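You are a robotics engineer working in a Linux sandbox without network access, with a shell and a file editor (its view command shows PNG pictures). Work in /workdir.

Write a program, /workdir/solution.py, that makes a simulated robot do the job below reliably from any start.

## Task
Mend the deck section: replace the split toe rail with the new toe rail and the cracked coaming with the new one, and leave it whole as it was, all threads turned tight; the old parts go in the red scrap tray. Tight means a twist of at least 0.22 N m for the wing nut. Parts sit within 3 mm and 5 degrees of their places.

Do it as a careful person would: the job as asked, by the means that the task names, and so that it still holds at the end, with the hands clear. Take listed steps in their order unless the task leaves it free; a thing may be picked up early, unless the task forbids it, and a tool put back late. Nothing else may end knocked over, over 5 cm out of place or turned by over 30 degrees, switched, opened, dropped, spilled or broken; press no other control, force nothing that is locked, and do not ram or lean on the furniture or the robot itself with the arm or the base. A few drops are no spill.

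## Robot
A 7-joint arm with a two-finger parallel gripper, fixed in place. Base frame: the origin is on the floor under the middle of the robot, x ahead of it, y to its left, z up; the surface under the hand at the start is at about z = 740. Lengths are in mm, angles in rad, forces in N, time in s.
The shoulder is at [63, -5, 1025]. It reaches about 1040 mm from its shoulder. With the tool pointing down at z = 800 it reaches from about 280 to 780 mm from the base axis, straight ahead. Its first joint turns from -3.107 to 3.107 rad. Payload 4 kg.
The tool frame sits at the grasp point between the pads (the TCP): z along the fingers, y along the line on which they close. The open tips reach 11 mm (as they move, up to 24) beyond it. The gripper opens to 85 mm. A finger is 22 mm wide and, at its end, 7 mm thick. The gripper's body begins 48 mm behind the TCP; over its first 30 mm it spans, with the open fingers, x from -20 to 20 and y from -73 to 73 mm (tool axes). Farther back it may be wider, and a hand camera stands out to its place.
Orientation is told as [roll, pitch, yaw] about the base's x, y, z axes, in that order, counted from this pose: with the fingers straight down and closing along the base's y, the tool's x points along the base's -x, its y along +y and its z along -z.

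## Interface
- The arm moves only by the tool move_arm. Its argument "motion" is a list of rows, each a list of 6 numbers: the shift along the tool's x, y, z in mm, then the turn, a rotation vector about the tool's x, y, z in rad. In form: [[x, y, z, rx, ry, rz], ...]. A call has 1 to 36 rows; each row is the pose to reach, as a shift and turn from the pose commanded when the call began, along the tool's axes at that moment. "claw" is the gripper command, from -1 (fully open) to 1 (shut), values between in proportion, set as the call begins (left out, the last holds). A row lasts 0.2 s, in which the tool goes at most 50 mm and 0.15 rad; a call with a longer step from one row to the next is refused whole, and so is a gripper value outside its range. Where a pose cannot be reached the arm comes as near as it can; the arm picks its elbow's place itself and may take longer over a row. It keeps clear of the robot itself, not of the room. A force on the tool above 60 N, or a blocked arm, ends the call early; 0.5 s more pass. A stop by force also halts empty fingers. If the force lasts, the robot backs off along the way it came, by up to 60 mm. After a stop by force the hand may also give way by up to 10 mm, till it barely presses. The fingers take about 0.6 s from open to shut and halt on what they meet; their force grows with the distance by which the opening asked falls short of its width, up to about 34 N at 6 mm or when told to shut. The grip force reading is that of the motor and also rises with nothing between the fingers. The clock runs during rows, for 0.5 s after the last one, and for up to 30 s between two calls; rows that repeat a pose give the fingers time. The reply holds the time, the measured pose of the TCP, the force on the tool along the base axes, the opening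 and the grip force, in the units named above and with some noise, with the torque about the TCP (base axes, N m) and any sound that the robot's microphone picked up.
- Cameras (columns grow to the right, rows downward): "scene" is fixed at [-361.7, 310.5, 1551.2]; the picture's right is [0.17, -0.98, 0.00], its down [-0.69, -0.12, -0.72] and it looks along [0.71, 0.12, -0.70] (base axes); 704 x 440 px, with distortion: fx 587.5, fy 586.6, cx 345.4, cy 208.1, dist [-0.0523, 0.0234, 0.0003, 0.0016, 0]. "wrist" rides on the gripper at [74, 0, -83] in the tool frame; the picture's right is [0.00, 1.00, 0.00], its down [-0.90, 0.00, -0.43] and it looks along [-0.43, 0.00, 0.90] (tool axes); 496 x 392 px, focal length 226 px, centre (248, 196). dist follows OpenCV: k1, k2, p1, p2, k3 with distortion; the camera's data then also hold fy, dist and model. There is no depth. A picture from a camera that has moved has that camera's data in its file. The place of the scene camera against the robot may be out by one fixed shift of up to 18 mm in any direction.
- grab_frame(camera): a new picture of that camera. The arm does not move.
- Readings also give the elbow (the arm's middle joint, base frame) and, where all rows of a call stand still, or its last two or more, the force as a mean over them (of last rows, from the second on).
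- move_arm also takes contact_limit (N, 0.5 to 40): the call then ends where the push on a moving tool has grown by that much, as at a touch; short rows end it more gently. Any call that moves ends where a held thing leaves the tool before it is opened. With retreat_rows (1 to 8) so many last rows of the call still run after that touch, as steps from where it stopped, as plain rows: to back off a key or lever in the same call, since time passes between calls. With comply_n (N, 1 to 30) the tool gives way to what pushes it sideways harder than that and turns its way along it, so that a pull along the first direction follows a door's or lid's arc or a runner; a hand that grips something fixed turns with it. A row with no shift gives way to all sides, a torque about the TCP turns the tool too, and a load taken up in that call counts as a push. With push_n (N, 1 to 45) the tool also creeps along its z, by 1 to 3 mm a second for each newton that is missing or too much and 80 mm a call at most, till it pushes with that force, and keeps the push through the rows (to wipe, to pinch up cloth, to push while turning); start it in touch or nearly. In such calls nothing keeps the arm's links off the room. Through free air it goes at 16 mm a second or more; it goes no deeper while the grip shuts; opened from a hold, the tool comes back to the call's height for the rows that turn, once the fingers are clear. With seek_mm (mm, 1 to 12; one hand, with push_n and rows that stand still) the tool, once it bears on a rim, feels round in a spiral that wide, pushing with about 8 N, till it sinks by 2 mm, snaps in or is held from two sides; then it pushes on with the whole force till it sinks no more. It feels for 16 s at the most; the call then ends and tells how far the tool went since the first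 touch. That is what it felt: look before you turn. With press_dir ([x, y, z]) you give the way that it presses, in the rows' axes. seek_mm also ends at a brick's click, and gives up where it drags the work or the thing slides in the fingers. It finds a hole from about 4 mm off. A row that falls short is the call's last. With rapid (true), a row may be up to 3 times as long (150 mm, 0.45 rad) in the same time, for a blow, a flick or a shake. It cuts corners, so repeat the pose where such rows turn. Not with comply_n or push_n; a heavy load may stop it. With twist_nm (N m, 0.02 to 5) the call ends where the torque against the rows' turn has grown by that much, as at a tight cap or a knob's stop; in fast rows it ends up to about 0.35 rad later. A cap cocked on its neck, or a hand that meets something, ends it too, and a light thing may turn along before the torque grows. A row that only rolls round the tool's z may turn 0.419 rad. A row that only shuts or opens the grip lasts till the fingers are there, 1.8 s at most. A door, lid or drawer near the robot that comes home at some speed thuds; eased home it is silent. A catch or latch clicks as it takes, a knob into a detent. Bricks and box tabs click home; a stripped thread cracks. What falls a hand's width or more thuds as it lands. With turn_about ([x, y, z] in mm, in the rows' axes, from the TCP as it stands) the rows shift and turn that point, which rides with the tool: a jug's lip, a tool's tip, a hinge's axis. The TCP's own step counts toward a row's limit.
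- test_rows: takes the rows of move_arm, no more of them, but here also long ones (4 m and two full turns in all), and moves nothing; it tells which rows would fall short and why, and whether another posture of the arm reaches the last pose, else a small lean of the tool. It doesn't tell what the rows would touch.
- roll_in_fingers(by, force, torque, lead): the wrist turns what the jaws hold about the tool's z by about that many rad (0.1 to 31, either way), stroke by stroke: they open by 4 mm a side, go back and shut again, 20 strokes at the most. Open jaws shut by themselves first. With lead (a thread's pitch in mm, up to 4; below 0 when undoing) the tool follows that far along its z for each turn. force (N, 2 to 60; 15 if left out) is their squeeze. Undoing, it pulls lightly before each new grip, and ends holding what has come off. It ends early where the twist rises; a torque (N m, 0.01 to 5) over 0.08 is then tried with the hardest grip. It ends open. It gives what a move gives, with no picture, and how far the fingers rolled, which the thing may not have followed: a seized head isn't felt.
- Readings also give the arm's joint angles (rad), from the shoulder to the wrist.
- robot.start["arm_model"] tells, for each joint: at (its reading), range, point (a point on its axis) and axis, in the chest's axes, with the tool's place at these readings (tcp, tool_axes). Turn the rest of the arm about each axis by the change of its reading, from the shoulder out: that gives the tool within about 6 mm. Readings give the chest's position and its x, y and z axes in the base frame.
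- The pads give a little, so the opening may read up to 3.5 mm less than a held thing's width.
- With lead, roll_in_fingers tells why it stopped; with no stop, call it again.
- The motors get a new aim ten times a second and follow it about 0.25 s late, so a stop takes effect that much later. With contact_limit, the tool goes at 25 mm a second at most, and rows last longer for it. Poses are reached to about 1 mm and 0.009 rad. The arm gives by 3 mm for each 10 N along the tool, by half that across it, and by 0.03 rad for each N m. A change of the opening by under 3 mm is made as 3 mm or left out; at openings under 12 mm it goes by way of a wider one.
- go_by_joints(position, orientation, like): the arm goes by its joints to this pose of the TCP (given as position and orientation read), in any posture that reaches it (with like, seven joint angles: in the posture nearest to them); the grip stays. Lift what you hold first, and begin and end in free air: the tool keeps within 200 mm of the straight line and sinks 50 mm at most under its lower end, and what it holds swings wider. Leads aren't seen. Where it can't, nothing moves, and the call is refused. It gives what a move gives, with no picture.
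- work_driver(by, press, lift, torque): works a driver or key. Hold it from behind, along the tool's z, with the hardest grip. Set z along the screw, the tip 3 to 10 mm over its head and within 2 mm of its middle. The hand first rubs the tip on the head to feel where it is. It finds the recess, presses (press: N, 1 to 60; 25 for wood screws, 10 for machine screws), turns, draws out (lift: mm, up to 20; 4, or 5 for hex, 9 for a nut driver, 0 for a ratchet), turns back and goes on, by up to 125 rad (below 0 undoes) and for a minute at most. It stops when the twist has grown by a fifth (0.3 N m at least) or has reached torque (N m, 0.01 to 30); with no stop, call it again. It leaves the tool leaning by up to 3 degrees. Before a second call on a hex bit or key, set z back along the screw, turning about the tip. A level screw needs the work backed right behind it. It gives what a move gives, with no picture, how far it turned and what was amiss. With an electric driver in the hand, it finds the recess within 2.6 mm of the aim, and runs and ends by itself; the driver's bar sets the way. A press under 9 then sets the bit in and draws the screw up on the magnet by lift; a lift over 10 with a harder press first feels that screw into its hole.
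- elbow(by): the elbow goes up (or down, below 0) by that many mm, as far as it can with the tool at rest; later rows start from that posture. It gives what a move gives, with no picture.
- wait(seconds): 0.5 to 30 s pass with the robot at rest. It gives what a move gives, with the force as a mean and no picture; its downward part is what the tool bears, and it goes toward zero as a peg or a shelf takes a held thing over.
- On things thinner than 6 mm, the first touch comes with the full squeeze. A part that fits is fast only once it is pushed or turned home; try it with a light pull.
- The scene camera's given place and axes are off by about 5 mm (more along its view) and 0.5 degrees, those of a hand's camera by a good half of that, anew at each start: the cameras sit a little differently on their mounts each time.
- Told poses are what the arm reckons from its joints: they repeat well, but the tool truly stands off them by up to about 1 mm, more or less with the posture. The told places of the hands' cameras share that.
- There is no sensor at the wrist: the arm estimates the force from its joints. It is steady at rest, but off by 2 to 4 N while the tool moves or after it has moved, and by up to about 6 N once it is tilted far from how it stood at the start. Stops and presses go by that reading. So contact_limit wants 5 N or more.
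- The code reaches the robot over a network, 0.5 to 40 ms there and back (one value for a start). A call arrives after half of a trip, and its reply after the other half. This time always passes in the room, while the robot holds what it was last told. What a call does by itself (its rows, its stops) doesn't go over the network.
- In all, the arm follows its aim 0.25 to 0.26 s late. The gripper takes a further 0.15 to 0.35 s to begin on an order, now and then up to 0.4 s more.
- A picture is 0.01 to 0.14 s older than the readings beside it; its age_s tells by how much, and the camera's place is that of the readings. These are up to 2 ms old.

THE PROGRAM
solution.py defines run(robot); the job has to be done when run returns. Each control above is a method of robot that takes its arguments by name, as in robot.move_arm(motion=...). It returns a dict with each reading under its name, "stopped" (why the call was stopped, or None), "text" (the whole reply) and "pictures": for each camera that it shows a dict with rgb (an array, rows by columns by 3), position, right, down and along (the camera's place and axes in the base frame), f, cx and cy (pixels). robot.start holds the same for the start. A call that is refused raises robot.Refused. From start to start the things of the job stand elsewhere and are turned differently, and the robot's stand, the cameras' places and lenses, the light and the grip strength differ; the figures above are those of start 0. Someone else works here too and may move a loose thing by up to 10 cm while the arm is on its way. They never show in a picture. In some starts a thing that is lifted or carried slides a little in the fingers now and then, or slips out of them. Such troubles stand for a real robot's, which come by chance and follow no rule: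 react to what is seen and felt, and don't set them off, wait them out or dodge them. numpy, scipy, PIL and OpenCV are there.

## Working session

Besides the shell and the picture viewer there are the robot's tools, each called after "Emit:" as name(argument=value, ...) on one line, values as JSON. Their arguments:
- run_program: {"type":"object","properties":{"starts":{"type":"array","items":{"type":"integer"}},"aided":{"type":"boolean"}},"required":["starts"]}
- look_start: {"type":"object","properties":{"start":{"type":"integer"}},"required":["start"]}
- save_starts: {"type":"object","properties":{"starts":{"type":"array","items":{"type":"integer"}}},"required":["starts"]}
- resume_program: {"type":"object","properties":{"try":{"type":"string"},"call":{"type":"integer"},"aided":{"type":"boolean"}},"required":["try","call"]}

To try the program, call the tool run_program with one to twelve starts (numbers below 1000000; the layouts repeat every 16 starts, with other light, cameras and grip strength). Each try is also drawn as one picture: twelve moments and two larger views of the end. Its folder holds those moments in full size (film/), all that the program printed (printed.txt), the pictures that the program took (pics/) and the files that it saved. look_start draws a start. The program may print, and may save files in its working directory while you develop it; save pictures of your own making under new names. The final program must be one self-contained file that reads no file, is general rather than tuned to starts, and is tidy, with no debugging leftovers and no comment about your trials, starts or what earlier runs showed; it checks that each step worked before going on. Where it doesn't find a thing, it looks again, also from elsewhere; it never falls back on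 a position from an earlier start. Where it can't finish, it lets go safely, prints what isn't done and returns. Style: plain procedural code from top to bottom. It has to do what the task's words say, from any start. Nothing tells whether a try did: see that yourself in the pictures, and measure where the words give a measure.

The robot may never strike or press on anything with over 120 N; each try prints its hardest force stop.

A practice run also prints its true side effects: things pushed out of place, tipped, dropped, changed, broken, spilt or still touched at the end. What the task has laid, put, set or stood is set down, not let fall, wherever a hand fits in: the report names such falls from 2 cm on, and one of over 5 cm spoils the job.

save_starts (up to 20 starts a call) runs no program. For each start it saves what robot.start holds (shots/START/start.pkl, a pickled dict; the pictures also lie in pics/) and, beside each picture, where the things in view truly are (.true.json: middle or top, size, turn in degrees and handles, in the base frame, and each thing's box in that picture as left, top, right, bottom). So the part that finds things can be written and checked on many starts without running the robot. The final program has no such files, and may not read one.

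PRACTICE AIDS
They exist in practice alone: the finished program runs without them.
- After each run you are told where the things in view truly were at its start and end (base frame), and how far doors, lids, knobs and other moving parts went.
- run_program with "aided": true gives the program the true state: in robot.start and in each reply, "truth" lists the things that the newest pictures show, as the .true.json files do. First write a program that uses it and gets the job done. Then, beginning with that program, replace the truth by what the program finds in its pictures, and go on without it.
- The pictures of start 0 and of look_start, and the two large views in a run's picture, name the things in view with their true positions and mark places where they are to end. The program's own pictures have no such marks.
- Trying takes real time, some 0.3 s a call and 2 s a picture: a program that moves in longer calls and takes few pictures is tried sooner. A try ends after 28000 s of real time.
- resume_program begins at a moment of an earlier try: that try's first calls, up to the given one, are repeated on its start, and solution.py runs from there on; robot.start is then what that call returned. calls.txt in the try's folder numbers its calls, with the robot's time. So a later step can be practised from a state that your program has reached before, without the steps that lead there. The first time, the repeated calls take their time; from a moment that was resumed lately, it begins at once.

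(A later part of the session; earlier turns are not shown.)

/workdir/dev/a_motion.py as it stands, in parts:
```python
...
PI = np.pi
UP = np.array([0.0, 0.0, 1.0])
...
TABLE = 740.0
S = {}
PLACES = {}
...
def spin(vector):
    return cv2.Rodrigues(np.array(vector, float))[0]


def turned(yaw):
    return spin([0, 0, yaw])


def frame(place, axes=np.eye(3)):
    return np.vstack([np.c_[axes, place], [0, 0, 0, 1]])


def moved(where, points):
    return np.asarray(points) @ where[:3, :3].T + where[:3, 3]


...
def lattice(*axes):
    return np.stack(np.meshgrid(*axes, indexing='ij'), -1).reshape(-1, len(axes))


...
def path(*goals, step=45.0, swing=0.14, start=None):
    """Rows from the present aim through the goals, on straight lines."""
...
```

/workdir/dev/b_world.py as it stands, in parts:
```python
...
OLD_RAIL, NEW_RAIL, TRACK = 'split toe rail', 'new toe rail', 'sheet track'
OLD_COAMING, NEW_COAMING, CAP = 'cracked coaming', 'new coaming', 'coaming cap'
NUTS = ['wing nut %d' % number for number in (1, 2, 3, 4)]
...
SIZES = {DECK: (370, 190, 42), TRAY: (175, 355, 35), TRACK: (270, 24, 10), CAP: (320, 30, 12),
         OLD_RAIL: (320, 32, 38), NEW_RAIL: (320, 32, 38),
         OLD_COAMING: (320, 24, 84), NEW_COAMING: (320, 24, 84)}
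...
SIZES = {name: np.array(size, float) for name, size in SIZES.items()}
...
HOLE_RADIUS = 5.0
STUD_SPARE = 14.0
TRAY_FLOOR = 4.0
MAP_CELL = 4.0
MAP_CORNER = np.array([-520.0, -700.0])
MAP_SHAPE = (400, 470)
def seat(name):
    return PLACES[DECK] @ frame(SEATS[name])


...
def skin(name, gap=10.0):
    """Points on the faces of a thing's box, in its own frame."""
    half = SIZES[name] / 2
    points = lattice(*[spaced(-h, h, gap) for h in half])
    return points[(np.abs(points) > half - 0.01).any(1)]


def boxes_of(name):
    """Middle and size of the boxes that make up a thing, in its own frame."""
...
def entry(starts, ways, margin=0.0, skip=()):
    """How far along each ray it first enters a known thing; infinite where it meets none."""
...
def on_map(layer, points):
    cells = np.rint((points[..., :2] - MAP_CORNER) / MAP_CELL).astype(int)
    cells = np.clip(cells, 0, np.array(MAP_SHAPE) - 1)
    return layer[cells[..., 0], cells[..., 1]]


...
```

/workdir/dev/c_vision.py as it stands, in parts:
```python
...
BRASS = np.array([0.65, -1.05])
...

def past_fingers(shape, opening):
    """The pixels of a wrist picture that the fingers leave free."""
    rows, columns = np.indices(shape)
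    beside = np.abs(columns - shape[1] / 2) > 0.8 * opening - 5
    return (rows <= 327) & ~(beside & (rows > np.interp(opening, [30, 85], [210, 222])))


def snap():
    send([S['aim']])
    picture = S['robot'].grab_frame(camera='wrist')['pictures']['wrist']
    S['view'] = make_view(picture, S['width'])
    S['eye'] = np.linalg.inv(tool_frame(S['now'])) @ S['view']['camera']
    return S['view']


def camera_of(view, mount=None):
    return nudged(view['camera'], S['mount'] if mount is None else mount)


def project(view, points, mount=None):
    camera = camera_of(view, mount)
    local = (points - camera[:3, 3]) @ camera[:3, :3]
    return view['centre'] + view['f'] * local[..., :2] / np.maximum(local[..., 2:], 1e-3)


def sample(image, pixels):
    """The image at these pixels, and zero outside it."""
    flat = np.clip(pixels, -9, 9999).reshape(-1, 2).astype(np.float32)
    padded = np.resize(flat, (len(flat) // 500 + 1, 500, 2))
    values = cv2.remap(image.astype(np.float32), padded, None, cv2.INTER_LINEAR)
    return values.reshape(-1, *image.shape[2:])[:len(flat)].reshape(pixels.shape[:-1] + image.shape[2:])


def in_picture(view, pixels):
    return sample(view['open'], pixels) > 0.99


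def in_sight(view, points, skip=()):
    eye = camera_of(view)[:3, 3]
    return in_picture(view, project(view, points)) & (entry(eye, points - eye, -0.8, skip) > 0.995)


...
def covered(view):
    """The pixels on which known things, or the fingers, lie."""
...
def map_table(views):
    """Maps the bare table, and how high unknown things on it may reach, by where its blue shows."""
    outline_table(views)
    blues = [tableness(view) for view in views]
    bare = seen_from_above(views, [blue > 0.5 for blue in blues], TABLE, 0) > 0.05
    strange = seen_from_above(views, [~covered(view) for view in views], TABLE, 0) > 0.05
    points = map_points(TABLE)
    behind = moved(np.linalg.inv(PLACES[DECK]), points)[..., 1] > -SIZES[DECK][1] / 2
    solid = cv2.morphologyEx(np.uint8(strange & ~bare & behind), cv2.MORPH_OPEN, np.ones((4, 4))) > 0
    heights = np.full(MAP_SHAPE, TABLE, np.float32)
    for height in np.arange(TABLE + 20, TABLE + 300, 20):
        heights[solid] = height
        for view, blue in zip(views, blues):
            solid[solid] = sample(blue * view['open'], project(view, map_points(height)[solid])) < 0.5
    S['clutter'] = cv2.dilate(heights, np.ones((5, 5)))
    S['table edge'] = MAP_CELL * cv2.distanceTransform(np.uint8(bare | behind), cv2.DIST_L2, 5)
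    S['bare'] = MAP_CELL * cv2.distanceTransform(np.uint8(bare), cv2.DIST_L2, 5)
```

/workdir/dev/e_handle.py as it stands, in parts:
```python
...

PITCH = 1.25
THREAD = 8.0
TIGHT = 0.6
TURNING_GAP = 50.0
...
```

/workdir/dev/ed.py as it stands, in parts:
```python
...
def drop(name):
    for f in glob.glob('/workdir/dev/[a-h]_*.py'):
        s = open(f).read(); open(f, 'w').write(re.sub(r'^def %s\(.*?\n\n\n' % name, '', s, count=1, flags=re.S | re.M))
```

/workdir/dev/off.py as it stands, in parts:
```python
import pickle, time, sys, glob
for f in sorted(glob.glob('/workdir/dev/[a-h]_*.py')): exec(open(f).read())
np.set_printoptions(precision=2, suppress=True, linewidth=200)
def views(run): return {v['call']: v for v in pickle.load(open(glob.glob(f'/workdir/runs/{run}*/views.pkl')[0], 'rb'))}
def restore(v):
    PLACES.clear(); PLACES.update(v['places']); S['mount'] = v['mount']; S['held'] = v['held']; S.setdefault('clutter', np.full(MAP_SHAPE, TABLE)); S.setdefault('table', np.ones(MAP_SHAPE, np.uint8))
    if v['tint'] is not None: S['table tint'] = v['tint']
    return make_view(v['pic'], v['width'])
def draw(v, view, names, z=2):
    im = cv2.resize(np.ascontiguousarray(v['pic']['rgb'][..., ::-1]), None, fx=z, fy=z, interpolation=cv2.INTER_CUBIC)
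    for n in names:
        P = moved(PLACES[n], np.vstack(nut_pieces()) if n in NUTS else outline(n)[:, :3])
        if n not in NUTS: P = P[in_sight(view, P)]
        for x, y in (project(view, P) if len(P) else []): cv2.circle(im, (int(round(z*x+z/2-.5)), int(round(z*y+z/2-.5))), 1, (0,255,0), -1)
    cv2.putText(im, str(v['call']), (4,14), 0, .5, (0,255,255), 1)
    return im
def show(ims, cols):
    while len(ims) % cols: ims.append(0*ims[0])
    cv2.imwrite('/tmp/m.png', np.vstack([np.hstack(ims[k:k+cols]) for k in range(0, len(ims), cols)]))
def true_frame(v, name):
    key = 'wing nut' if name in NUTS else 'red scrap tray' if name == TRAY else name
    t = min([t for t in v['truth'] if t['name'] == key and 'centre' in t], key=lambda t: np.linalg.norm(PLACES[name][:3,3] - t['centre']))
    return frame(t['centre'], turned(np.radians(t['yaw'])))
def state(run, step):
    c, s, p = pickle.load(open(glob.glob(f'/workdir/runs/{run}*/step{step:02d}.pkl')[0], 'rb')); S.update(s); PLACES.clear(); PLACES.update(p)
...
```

View /tmp/m.png

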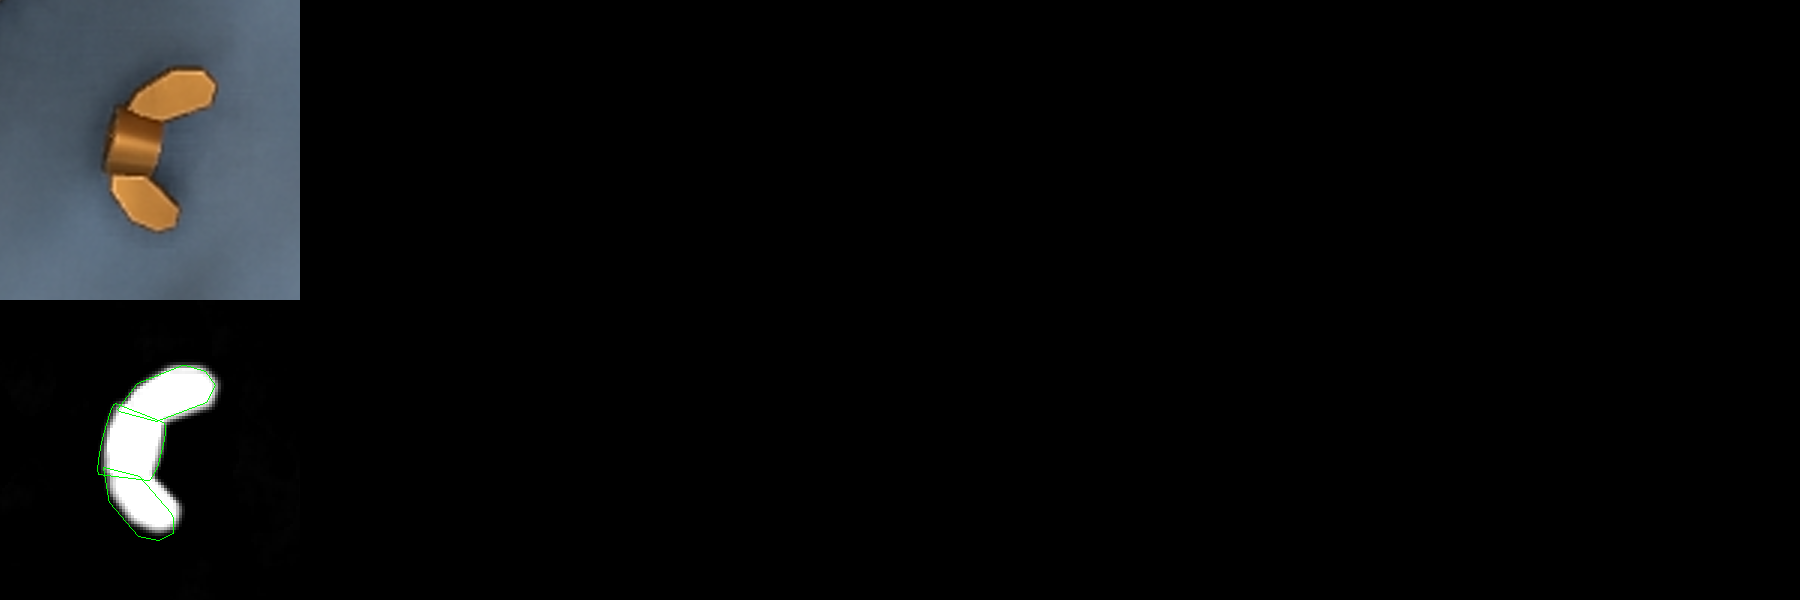

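```bash
cd /workdir && cat > /tmp/e1.py <<'EOF'
import sys; sys.path.insert(0,'/workdir/dev'); from ed import *
drop('covered')
put('''
def past_fingers(shape, opening):
    """The pixels of a wrist picture that the fingers leave free."""
    rows, columns = np.indices(shape)
    beside = np.abs(columns - shape[1] / 2) > 0.8 * opening - 5
    return ((rows < np.interp(opening, [32, 50, 85], [372, 352, 327]))
            & ~(beside & (rows > np.interp(opening, [30, 85], [210, 222]))))


def silhouettes(view, names, margin):
    """The pixels on which these things lie, each grown by the margin."""
    cover = np.zeros(view['open'].shape, np.uint8)
    for name in set(names) & set(PLACES):
        for middle, size in boxes_of(name):
            corners = moved(PLACES[name], middle + lattice(*[(-h, h) for h in np.array(size) / 2 + margin]))
            if (moved(np.linalg.inv(camera_of(view)), corners)[:, 2] > 10).all():
                cv2.fillConvexPoly(cover, cv2.convexHull(np.rint(project(view, corners)).astype(np.int32)), 1)
    return cover > 0


def brassiness(view):
    """For each pixel, from 0 to 1, how far it stands out from its surroundings toward brass."""
    coded = np.clip(128 + 80 * view['tint'], 0, 255).astype(np.uint8)
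    around = (np.dstack([cv2.medianBlur(coded[..., i].copy(), 51) for i in (0, 1)]) - 128.0) / 80
    toward = BRASS - around
    share = ((view['tint'] - around) * toward).sum(-1) / np.maximum((toward ** 2).sum(-1), 0.15)
    return np.clip((share - 0.08) / 0.5, 0, 1)


def fit_for_brass(view, nut, more=()):
    """The pixels where brass would be this nut: not those of the other nuts or of wood of that colour."""
    wood = silhouettes(view, [NEW_RAIL, NEW_COAMING, *more], 3) & ~silhouettes(view, [TRACK], -2)
    return view['open'] & ~wood & ~silhouettes(view, set(NUTS) - {nut}, 2)


def brass_spots(views, nut):
    """Upright frames for the nut at the specks of brass on the table or the deck, the clearest first."""
    specks = []
    for view in views:
        brass = brassiness(view) * fit_for_brass(view, nut, [CAP])
        speck = cv2.GaussianBlur(brass, (0, 0), 4) - cv2.GaussianBlur(brass, (0, 0), 16)
        rows, columns = np.nonzero((speck == cv2.dilate(speck, np.ones((25, 25)))) & (speck > 0.15))
        camera = camera_of(view)
        ways = np.c_[(np.c_[columns, rows] - view['centre']) / view['f'], np.ones(len(rows))] @ camera[:3, :3].T
        far = np.minimum((TABLE + 7 - camera[2, 3]) / np.minimum(ways[:, 2], -0.1),
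                         entry(camera[:3, 3], ways, 4, [nut]))
        specks += zip(-speck[rows, columns], map(tuple, camera[:3, 3] + far[:, None] * ways))
    spots = []
    for _, spot in sorted(specks):
        spot = np.array(spot)
        if (on_map(S['table'], spot) and on_map(S['clutter'], spot) < TABLE + 100
                and all(np.linalg.norm(spot[:2] - other[:2, 3]) > 25 for other in spots)):
            spots.append(frame(spot))
    return spots


def nut_rests(nut, place):
    """The ways in which the nut can rest at this place: on a stud, upright or on its side."""
    for other in NUTS:
        if np.linalg.norm(seat(other)[:2, 3] - place[:2]) < 9:
            return [frame(seat(other)[:3, 3] + THREAD * UP, turned(yaw)) for yaw in np.arange(0, PI, PI / 8)]
    floor = np.r_[place[:2], ground(place[None], 0, [nut], False)[0]]
    return ([frame(floor + SIZES[nut][2] / 2 * UP, turned(yaw)) for yaw in np.arange(0, PI, PI / 8)]
            + [frame(floor + 7 * UP, turned(yaw) @ spin([LYING, 0, 0])) for yaw in np.arange(0, 2 * PI, PI / 8)])


def nut_pieces():
    """The boss, the wings and the mouth of the hole as convex bodies, in the nut's own frame."""
    angles = np.arange(0, 2 * PI, PI / 8)
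    rings = [np.c_[radius * np.cos(angles), radius * np.sin(angles), z + 0 * angles]
             for radius, z in ((8.3, -10.5), (7, 1.5), (4.5, 1.5))]
    profile = [(7, -9.5), (14, -6.5), (20.5, 2.5), (20.5, 7.5), (18, 10.5), (14, 9.5), (7, -0.5)]
    wing = np.array([(x, y, z) for x, z in profile for y in (-1.8, 1.8)])
    return [np.vstack(rings[:2]), wing, wing * [-1, 1, 1], rings[2]]


def climb(score, start, spread, rounds=12, tries=30):
    """The frame near this one with the best score, found by ever narrower random trials."""
    def tried(change):
        return frame(start[:3, 3] + change[:3], spin(change[3:]) @ start[:3, :3])

    chance, mean, spread = np.random.default_rng(0), np.zeros(6), np.array(spread, float)
    for _ in range(rounds):
        trials = mean + spread * chance.standard_normal((tries, 6))
        best = trials[np.argsort([-score(tried(trial)) for trial in trials])[:tries // 5]]
        mean, spread = best.mean(0), 0.4 * spread + 0.6 * best.std(0)
    return tried(mean)


def fit_nut(view, nut):
    """Moves the nut until its shape covers the brass in the view; returns how well they overlap."""
    pieces, place = nut_pieces(), PLACES[nut][:3, 3]
    middle, zoom = project(view, place), 2 * np.linalg.norm(camera_of(view)[:3, 3] - place) / view['f']
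    window = middle + (lattice(np.arange(160), np.arange(160))[:, ::-1].reshape(160, 160, 2) - 80) / zoom
    brass, telling = sample(brassiness(view), window), sample(fit_for_brass(view, nut), window)

    def shape_at(where):
        shape = np.zeros((160, 160), np.uint8)
        for piece, mark in zip(pieces, (1, 1, 1, 2)):
            corners = 80 + zoom * (project(view, moved(where, piece)) - middle)
            cv2.fillConvexPoly(shape, cv2.convexHull(np.rint(8 * corners).astype(np.int32)), mark, shift=3)
        return shape

    def gain(where):
        inside = shape_at(where) == 1
        return ((brass[inside] - 0.45) * telling[inside]).sum()

    def overlap(where):
        shape = shape_at(where)
        near = cv2.dilate(np.uint8(shape > 0), np.ones((21, 21))) * (shape == 0)
        return ((brass * telling)[shape == 1].sum()
                / ((0.25 + 0.75 * telling)[shape == 1].sum() + (brass * telling * near).sum() + 1))

    starts = sorted(nut_rests(nut, place), key=gain)
    starts = [PLACES[nut]] + [[s for s in starts if s[2, 2] > 0.9][-1]] + [s for s in starts if s[2, 2] < 0.9][-2:]
    best = max((climb(gain, start, [4, 4, 0, 0, 0, 0.25]) for start in starts), key=overlap)
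    if overlap(best) < 0.62:
        leaning = climb(gain, best, [3, 3, 0, 0.4, 0.4, 0.3], 20, 50)
        best = leaning if overlap(leaning) > overlap(best) + 0.1 else best
    PLACES[nut] = best
    return overlap(best)


def ground(points, margin=0.0, skip=(), clutter=True):
    """Height of what lies under each point, with all things grown sideways by the margin."""
    above = points * [1, 1, 0] + 2000 * UP
    known = 2000 - entry(above, -UP, margin, skip) - margin
    return np.maximum(known, on_map(S['clutter'], points) if clutter else TABLE)
''')
sub("[~covered(view) for view in views]", "[view['open'] & ~silhouettes(view, PLACES, 6) for view in views]")
sub("STUD_SPARE = 14.0\n", "STUD_SPARE = 14.0\nTHREAD = 8.0\nLYING = 1.71\n")
sub("PITCH = 1.25\nTHREAD = 8.0\n", "PITCH = 1.25\n")
EOF
python /tmp/e1.py; sed -i "s/def views(run): return.*/def views(run): return {v['call']: v for v in pickle.load(open((glob.glob(f'\/workdir\/runs\/{run}\/views.pkl') or glob.glob(f'\/workdir\/runs\/{run}*\/views.pkl'))[0], 'rb'))}/" dev/off.py
cat > /tmp/t.py <<'EOF'
exec(open('/workdir/dev/off.py').read())
def tf(t): return frame(t['centre'],turned(np.radians(t['yaw']))@spin([np.radians(t['tilt']),0,0]))
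ims=[]; rng=np.random.default_rng(0)
for r in sys.argv[1:]:
    V=views(r); state(r,0); T=[];Fq=[]; miss=0; tot=0
    for c,v in list(V.items())[10:]:
        if v['held'] or rng.random()<0.5 and '022' not in r: continue
        view=restore(v)
        nuts=[t for t in v['truth'] if t['name']=='wing nut']
        loose=[t for t in nuts if min(np.linalg.norm(seat(n)[:3,3]-t['centre']) for n in NUTS)>4]
        if not loose: continue
        t=min(loose,key=lambda t:np.linalg.norm(view['camera'][:3,3]-t['centre'])); F=tf(t)
        n=min(NUTS,key=lambda n:np.linalg.norm(PLACES[n][:3,3]-t['centre']) if n in PLACES else 0)
        PLACES[n]=F
        if in_sight(view,moved(F,skin(n)),[n]).mean()<0.9: continue
        sp=brass_spots([view],n); tot+=1; hit=False
        for k,p in enumerate(sp[:4]):
            d=np.linalg.norm(view['camera'][:3,3]-p[:3,3]); true=np.linalg.norm(p[:2,3]-F[:2,3])<20; hit|=true
            if d>260: continue
            PLACES[n]=nut_rests(n,p[:3,3])[0]; q=fit_nut(view,n); G=PLACES[n]
            if true: T.append('%.2f%s/%.0f'%(q,'' if abs(G[2,2]-F[2,2])<.1 else '!',np.linalg.norm(G[:3,3]-F[:3,3])))
            else: Fq.append('%.2f'%q)
            if (true and (q<.6 or abs(G[2,2]-F[2,2])>.1)) or (not true and q>.5):
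                im=draw(v,view,[n],z=2); x,y=np.int32(np.clip(2*project(view,G[:3,3])-100,0,[790,580])); im=im[y:y+200,x:x+200].copy(); cv2.putText(im,'%s %d %.2f %s'%(r[-2:],c,q,true),(4,14),0,.5,(0,255,255),1); ims.append(im)
        miss+=not hit
    print(r,'miss',miss,'of',tot,'true',*T,'false',*Fq)
if ims: show(ims[:24],8)
EOF
time python /tmp/t.py 022_start13 022_start1 021_start13 021_start10 021_start8 021_start14 021_start6 021_start15
```

```text
022_start13 miss 0 of 13 true 0.80/1 0.72/1 0.84/2 0.66/5 false 0.39 0.17 0.07 0.50 0.18
022_start1 miss 2 of 6 true 0.82/1 false 0.29
021_start13 miss 0 of 2 true 0.79/1 0.61/1 false 0.23 0.17 0.22
021_start10 miss 0 of 8 true 0.79/2 0.66/3 0.62/2 0.81/2 0.61/2 false 0.22 0.23 0.20 0.20 0.17 0.09 0.11 0.19 0.19
021_start8 miss 0 of 9 true 0.77/1 0.80/1 0.79/2 0.80/1 0.81/1 0.79/1 0.76/1 false 0.12 0.22 0.05 0.22 0.26 0.22 0.25
021_start14 miss 0 of 9 true 0.78/1 0.79/2 0.78/1 0.80/1 0.76/1 false 0.19 0.23 0.15 0.13 0.00 0.19 0.20 0.32 0.21 0.04 0.31
021_start6 miss 0 of 14 true 0.79/1 0.76/1 0.68/4 0.82/2 0.82/1 0.78/1 0.80/1 0.80/1 false 0.18 0.19 0.20 0.23 0.22 0.21 0.70 0.17 0.18 0.10 0.28 0.69 0.19 0.06 0.31 0.17 0.15 0.00 0.13 0.20 0.16 0.17
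021_start15 miss 0 of 2 true 0.79/2 false 0.22 0.18 0.13
real	0m43.207s
user	0m42.332s
sys	0m0.277s
```

View /tmp/m.png

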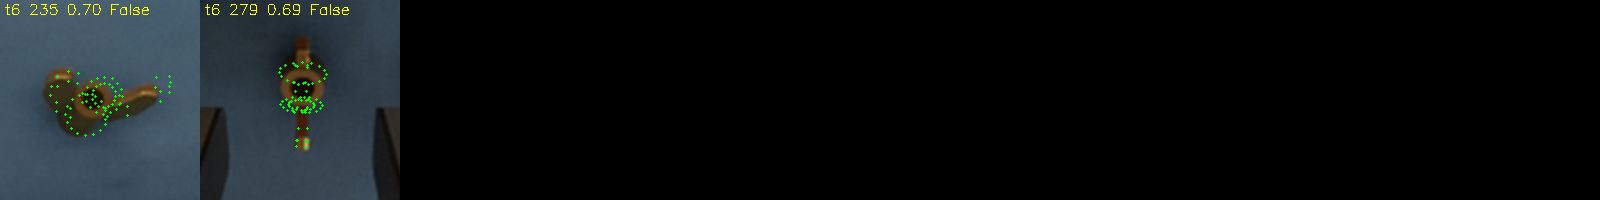

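```bash
cd /workdir && cat > /tmp/t2.py <<'EOF'
exec(open('/workdir/dev/off.py').read())
V=views('022_start1'); state('022_start1',0); ims=[]
for c,v in V.items():
    if not 95<c<112: continue
    view=restore(v); n=NUTS[0]; PLACES.pop(n,None)
    im=draw(v,view,[],z=1); b=np.uint8(255*brassiness(view)*(.3+.7*fit_for_brass(view,n,[CAP]))); b=np.dstack([b]*3).copy()
    for p in brass_spots([view],n): cv2.circle(b,tuple(np.int32(project(view,p[:3,3]))),8,(0,255,0))
    cv2.circle(b,tuple(np.int32(project(view,np.array([480,246,789.])))),20,(0,0,255))
    ims.append(np.vstack([im[:300],b[:300]]))
show(ims[:4],4)
EOF
python /tmp/t2.py
```

```text
(no output)
```

View /tmp/m.png

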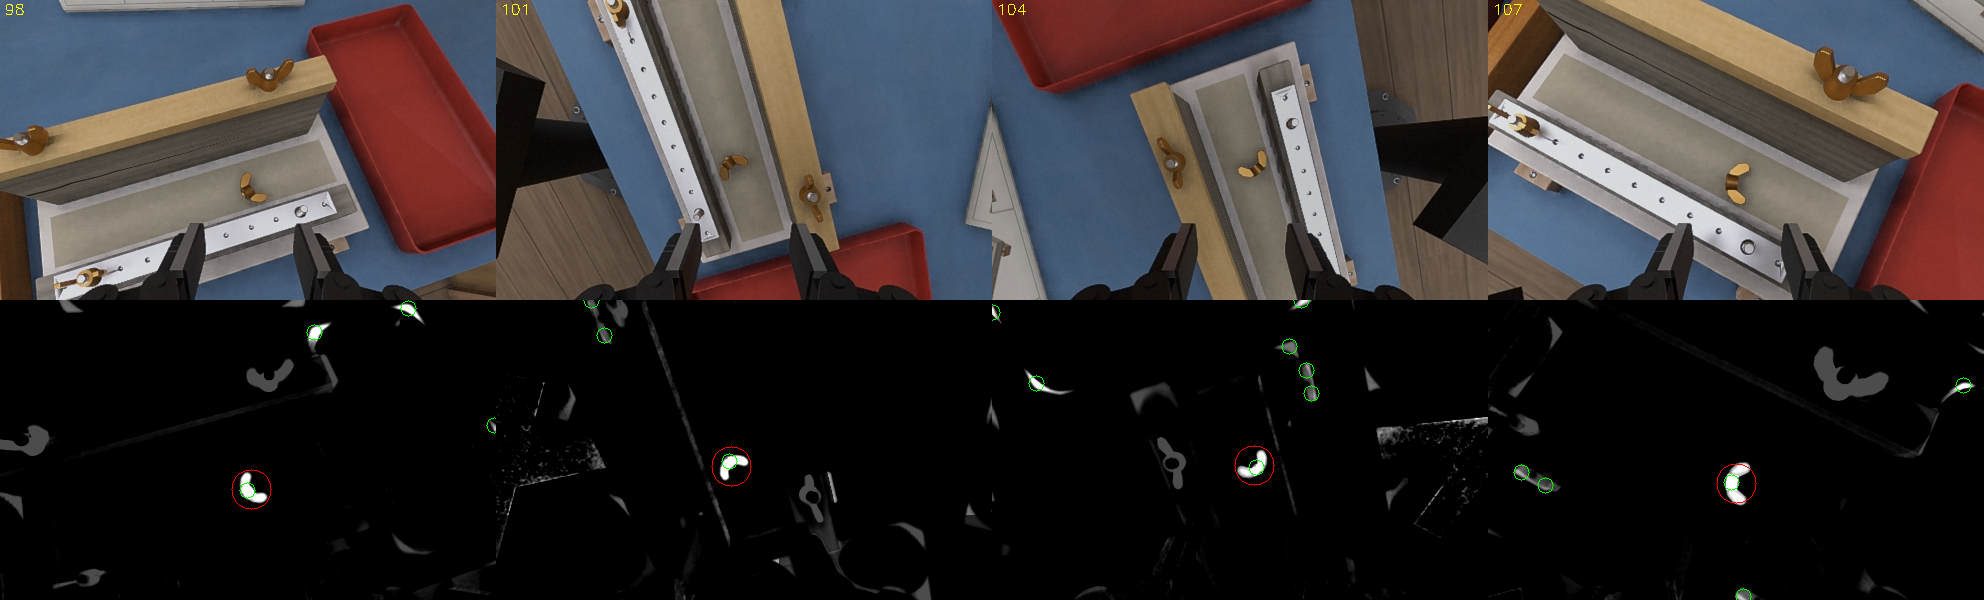

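```bash
cd /workdir; wc -l dev/*.py; cat dev/a_motion.py dev/b_world.py
```

```text
  213 dev/a_motion.py
  114 dev/b_world.py
   11 dev/build.py
  350 dev/c_vision.py
   29 dev/colstat.py
    8 dev/crop.py
  210 dev/d_find.py
  354 dev/e_handle.py
   22 dev/ed.py
   51 dev/exp.py
   25 dev/exp_common.py
   88 dev/f_job.py
   86 dev/harness.py
   19 dev/lg.py
   40 dev/lib0.py
    7 dev/log.py
   10 dev/mont.py
   26 dev/off.py
   44 dev/t_bias.py
   30 dev/t_nut.py
   37 dev/t_vis.py
   26 dev/top2.py
   27 dev/topmap.py
 1827 total
"""Mend the deck section: change the toe rail and the coaming, and bolt it all down again.

Lengths are in mm and angles in rad. A hand pose is [x, y, z, roll, lean, yaw]; a positive lean
raises the wrist camera. The deck's frame has x along the rails and y from toe rail to coaming.
"""
import itertools

import cv2
import numpy as np
from scipy.ndimage import maximum_filter1d
from scipy.spatial.transform import Rotation

PI = np.pi
UP = np.array([0.0, 0.0, 1.0])
TOOL_DOWN = np.diag([-1.0, 1.0, -1.0])
SHOULDER = np.array([60.0, 0.0, 1025.0])
UPPER_ARM, FOREARM = 421.0, 314.0
ARM_SPAN = 728.0
WRIST_LENGTH = 310.0
CAMERA_IN_TOOL = np.array([75.0, 0.0, -85.0])
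TABLE = 740.0
S = {}
PLACES = {}


class Trouble(Exception):
    """A step went wrong; the text says what."""


class Lost(Exception):
    """A thing cannot be found."""


# ---------------------------------------------------------------- geometry

def spin(vector):
    return cv2.Rodrigues(np.array(vector, float))[0]


def turned(yaw):
    return spin([0, 0, yaw])


def frame(place, axes=np.eye(3)):
    return np.vstack([np.c_[axes, place], [0, 0, 0, 1]])


def moved(where, points):
    return np.asarray(points) @ where[:3, :3].T + where[:3, 3]


def nudged(where, change):
    """The frame shifted and turned along its own axes."""
    return where @ frame(change[:3], spin(change[3:]))


def lattice(*axes):
    return np.stack(np.meshgrid(*axes, indexing='ij'), -1).reshape(-1, len(axes))


def spaced(low, high, gap):
    return np.linspace(low, high, int(np.ceil(abs(high - low) / gap)) + 1)


def axes_of(pose):
    return turned(pose[5]) @ spin([0, pose[4], 0]) @ spin([pose[3], 0, 0]) @ TOOL_DOWN


def wrap(angle, period=2 * PI):
    return (angle + period / 2) % period - period / 2


def heading(vector):
    return np.arctan2(vector[1], vector[0])


def pose_of(place, axes):
    """The hand pose with these axes, its yaw counted so that the last joint stays in range."""
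    roll, lean, yaw = Rotation.from_matrix(axes @ TOOL_DOWN).as_euler('xyz')
    outward = heading(place - SHOULDER) - PI
    return np.r_[place, roll, lean, outward + wrap(yaw - outward)]


def tool_frame(pose):
    return frame(pose[:3], axes_of(pose))


def pose_at(where):
    return pose_of(where[:3, 3], where[:3, :3])


def hand(place, yaw, lean=0.0):
    return pose_of(np.array(place, float), axes_of([0, 0, 0, 0, lean, yaw]))


def raised(pose, height):
    return pose + np.r_[0, 0, height, 0, 0, 0]


def wrist_of(pose):
    """Where the wrist is, seen from the shoulder."""
    return pose[:3] - WRIST_LENGTH * axes_of(pose)[:, 2] - SHOULDER


def overreach(pose):
    return np.linalg.norm(wrist_of(pose)) - ARM_SPAN


def wrist_joints(pose):
    """What the last two joints read at this pose when the elbow is up."""
    wrist = wrist_of(pose)
    span = np.linalg.norm(wrist)
    bend = np.arccos(np.clip((span ** 2 + FOREARM ** 2 - UPPER_ARM ** 2) / (2 * span * FOREARM), -1, 1))
    slope, azimuth = np.arcsin(wrist[2] / span) - bend, heading(wrist)
    forearm = np.array([np.cos(slope) * np.cos(azimuth), np.cos(slope) * np.sin(azimuth), np.sin(slope)])
    forearm, plain = forearm @ axes_of(pose), pose[5] - azimuth + PI
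    off = wrap(heading(forearm) - plain)
    return np.arccos(forearm[2]) * np.sign(np.cos(off)), plain + off


def wrist_twist(pose):
    return wrist_joints(pose)[1]


def cramped(pose):
    """Whether the pose is too near the robot, or asks for a wrist that is all but straight."""
    wrist = wrist_of(pose)
    return (np.linalg.norm(pose[:2]) < 290 or np.linalg.norm(wrist) < 265 or np.linalg.norm(wrist[:2]) < 170
            or wrist_joints(pose)[0] < 0.35)


def in_reach(pose):
    return overreach(pose) <= 0 and not cramped(pose) and abs(wrist_twist(pose)) < 2.65


def drawn_in(pose):
    """The pose, moved toward the robot or away from it as far as the arm's reach asks."""
    pose = np.array(pose, float)
    inward = np.r_[SHOULDER[:2] - pose[:2], 0, 0, 0, 0]
    inward *= 3 / np.linalg.norm(inward)
    while overreach(pose) > 0 and not cramped(pose):
        pose += inward
    while cramped(pose) and overreach(pose) < -4:
        pose -= inward
    return pose


# ---------------------------------------------------------------- moving the arm

def take_readings(reply):
    """Keeps the measured pose, its yaw counted on from the pose last aimed at."""
    now = np.r_[reply['position'], reply['orientation']].astype(float)
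    now[5] = S['aim'][5] + wrap(now[5] - S['aim'][5])
    S.update(now=now, width=reply['gripper_width'], stopped=reply['stopped'] or '',
             joints=reply['joint angles'])
    held = S['held']
    if held:
        PLACES[held] = tool_frame(now) @ np.linalg.inv(S['grasp'])
        if 'left the tool' in S['stopped'] or S['width'] < 2:
            S.update(held=None, aim=now.copy())
            S['fallen'].add(held)
            raise Trouble('the %s slipped out of the fingers' % held)


def send(poses, opening=None, **options):
    """Runs through the poses, one to a row, and keeps track of the pose that the arm aims at."""
    if opening is not None:
        options['claw'] = float(np.clip(1 - opening / 42.5, -1, 1))
    poses = [np.array(pose, float) for pose in poses]
    while poses:
        start, axes = S['aim'], axes_of(S['aim'])
        count = 1 + max(i for i in range(min(36, len(poses)))
                        if i == 0 or all(abs(p[5] - start[5]) < PI + 0.01 for p in poses[:i + 1]))
        batch, poses = poses[:count], poses[count:]
        rows = []
        for pose in batch:
            turn = Rotation.from_matrix(axes.T @ axes_of(pose)).as_rotvec()
            if rows and np.linalg.norm(turn - rows[-1][3:]) > PI:
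                turn *= 1 - 2 * PI / np.linalg.norm(turn)
            rows.append([float(x) for x in np.r_[axes.T @ (pose[:3] - start[:3]), turn]])
        reply = S['robot'].move_arm(motion=rows, **options)
        S['aim'] = (start + batch[-1]) / 2
        take_readings(reply)
        S['aim'] = batch[-1]
        if "on the row's line" in S['stopped']:
            weight = np.array([1, 1, 1, 100, 100, 100])
            line, gone = (batch[-1] - start) * weight, (S['now'] - start) * weight
            S['aim'] = start + (batch[-1] - start) * (gone @ line) / (line @ line)
        elif S['stopped'] or 'out of reach' in reply['text']:
            S.update(aim=S['now'].copy(), stopped=S['stopped'] or 'out of reach')
        if S['stopped']:
            return False
    return True


def path(*goals, step=45.0, swing=0.14, start=None):
    """Rows from the present aim through the goals, on straight lines."""
    poses, last = [], S['aim'] if start is None else start
    for goal in goals:
        change = goal - last
        count = max(1, np.linalg.norm(change[:3]) / step, np.abs(change[3:]).sum() / swing)
        count = int(np.ceil(count - 1e-6))
        poses += [last + change * (i + 1) / count for i in range(count)]
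        last = goal
    return poses


def go(*goals, step=45.0, **options):
    return send(path(*goals, step=step), **options)


def set_opening(width):
    send([S['aim']], opening=width)


# ---------------------------------------------------------------- the things, as boxes

DECK, TRAY = 'deck', 'scrap tray'
OLD_RAIL, NEW_RAIL, TRACK = 'split toe rail', 'new toe rail', 'sheet track'
OLD_COAMING, NEW_COAMING, CAP = 'cracked coaming', 'new coaming', 'coaming cap'
NUTS = ['wing nut %d' % number for number in (1, 2, 3, 4)]
BARS = [OLD_RAIL, NEW_RAIL, TRACK, OLD_COAMING, NEW_COAMING, CAP]
SIZES = {DECK: (370, 190, 42), TRAY: (175, 355, 35), TRACK: (270, 24, 10), CAP: (320, 30, 12),
         OLD_RAIL: (320, 32, 38), NEW_RAIL: (320, 32, 38),
         OLD_COAMING: (320, 24, 84), NEW_COAMING: (320, 24, 84)}
SIZES.update({nut: (41, 17, 21) for nut in NUTS})
SIZES = {name: np.array(size, float) for name, size in SIZES.items()}
# Where the middle of each part belongs, seen from the middle of the deck.
SEATS = {OLD_RAIL: (0, -57, 40), NEW_RAIL: (0, -57, 40), TRACK: (0, -57, 64),
         OLD_COAMING: (0, 53, 63), NEW_COAMING: (0, 53, 63), CAP: (0, 53, 111),
         NUTS[0]: (100, -57, 79.5), NUTS[1]: (-100, -57, 79.5),
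         NUTS[2]: (100, 53, 127.5), NUTS[3]: (-100, 53, 127.5)}
HOLE_AT = 100.0
HOLE_RADIUS = 5.0
STUD_SPARE = 14.0
THREAD = 8.0
LYING = 1.71
TRAY_FLOOR = 4.0
MAP_CELL = 4.0
MAP_CORNER = np.array([-520.0, -700.0])
MAP_SHAPE = (400, 470)


def seat(name):
    return PLACES[DECK] @ frame(SEATS[name])


def stud_top(name):
    """Height of the studs that this part sits on."""
    return seat(NUTS[0] if SEATS[name][1] < 0 else NUTS[2])[2, 3] - SIZES[NUTS[0]][2] / 2 + STUD_SPARE


def skin(name, gap=10.0):
    """Points on the faces of a thing's box, in its own frame."""
    half = SIZES[name] / 2
    points = lattice(*[spaced(-h, h, gap) for h in half])
    return points[(np.abs(points) > half - 0.01).any(1)]


def boxes_of(name):
    """Middle and size of the boxes that make up a thing, in its own frame."""
    length, width, height = SIZES[name]
    if name == TRAY:
        return ([((0, 0, (TRAY_FLOOR - height) / 2), (length, width, TRAY_FLOOR))]
                + [((side * (length / 2 - 4), 0, 0), (6, width - 2, height)) for side in (-1, 1)]
                + [((0, side * (width / 2 - 4), 0), (length - 2, 6, height)) for side in (-1, 1)])
    boxes = [((0, 0, 0), SIZES[name])]
    if name == DECK:
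        boxes += [((x, 0, -10), (46, 232, 22)) for x in (-130, 130)]
        for x, y, z in (SEATS[nut] for nut in NUTS):
            top = z - SIZES[NUTS[0]][2] / 2 + STUD_SPARE
            boxes.append(((x, y, top / 2), (8, 8, top)))
    return boxes


def entry(starts, ways, margin=0.0, skip=()):
    """How far along each ray it first enters a known thing; infinite where it meets none."""
    nearest = np.full(np.broadcast(starts, ways).shape[:-1], np.inf)
    for name, where in PLACES.items():
        if name in skip:
            continue
        start, way = (starts - where[:3, 3]) @ where[:3, :3], ways @ where[:3, :3]
        way = np.where(np.abs(way) < 1e-9, 1e-9, way)
        for middle, size in boxes_of(name):
            centre, half = (middle - start) / way, (np.array(size) / 2 + margin) / np.abs(way)
            near, far = (centre - half).max(-1), (centre + half).min(-1)
            nearest = np.where((near < far) & (far > 0), np.minimum(nearest, near), nearest)
    return nearest


def map_points(height):
    cells = lattice(np.arange(MAP_SHAPE[0]), np.arange(MAP_SHAPE[1]))
    return np.c_[MAP_CORNER + MAP_CELL * cells, np.full(len(cells), height)].reshape(*MAP_SHAPE, 3)


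def on_map(layer, points):
    cells = np.rint((points[..., :2] - MAP_CORNER) / MAP_CELL).astype(int)
    cells = np.clip(cells, 0, np.array(MAP_SHAPE) - 1)
    return layer[cells[..., 0], cells[..., 1]]


def ground(points, margin=0.0, skip=(), clutter=True):
    """Height of what lies under each point, with all things grown sideways by the margin."""
    above = points * [1, 1, 0] + 2000 * UP
    known = 2000 - entry(above, -UP, margin, skip) - margin
    return np.maximum(known, on_map(S['clutter'], points) if clutter else TABLE)


def tip_reach(opening):
    return np.interp(opening, [0, 17, 32, 50, 85], [24.0, 24.4, 23.6, 20.7, 10.7])


def hand_points(opening):
    """Points on the outside of the hand and its camera, in the tool frame."""
    gap, tip = opening / 2, tip_reach(opening)
    slabs = [(-11, 11, gap, gap + 8, tip), (-11, 11, gap, gap + 20, tip - 34),
             (-14, 14, gap, gap + 32, tip - 44), (-20, 20, 0, max(gap + 32, 50), -48),
             (-40, 40, 0, 73, -65), (45, 105, 0, 25, -62), (-42, 42, 0, 45, -130)]
    points = np.vstack([lattice(spaced(x0, x1, 12), spaced(y0, y1, 12), [z])
                        for x0, x1, y0, y1, z in slabs])
    return np.vstack([points, points * [1, -1, 1]])


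def headroom(poses, points, margin, skip=()):
    """For each pose, how far the points that ride with the tool stay over what is under them."""
    riding = np.array([moved(tool_frame(pose), points) for pose in poses])
    return (riding[..., 2] - ground(riding, margin, skip)).min(1)
```

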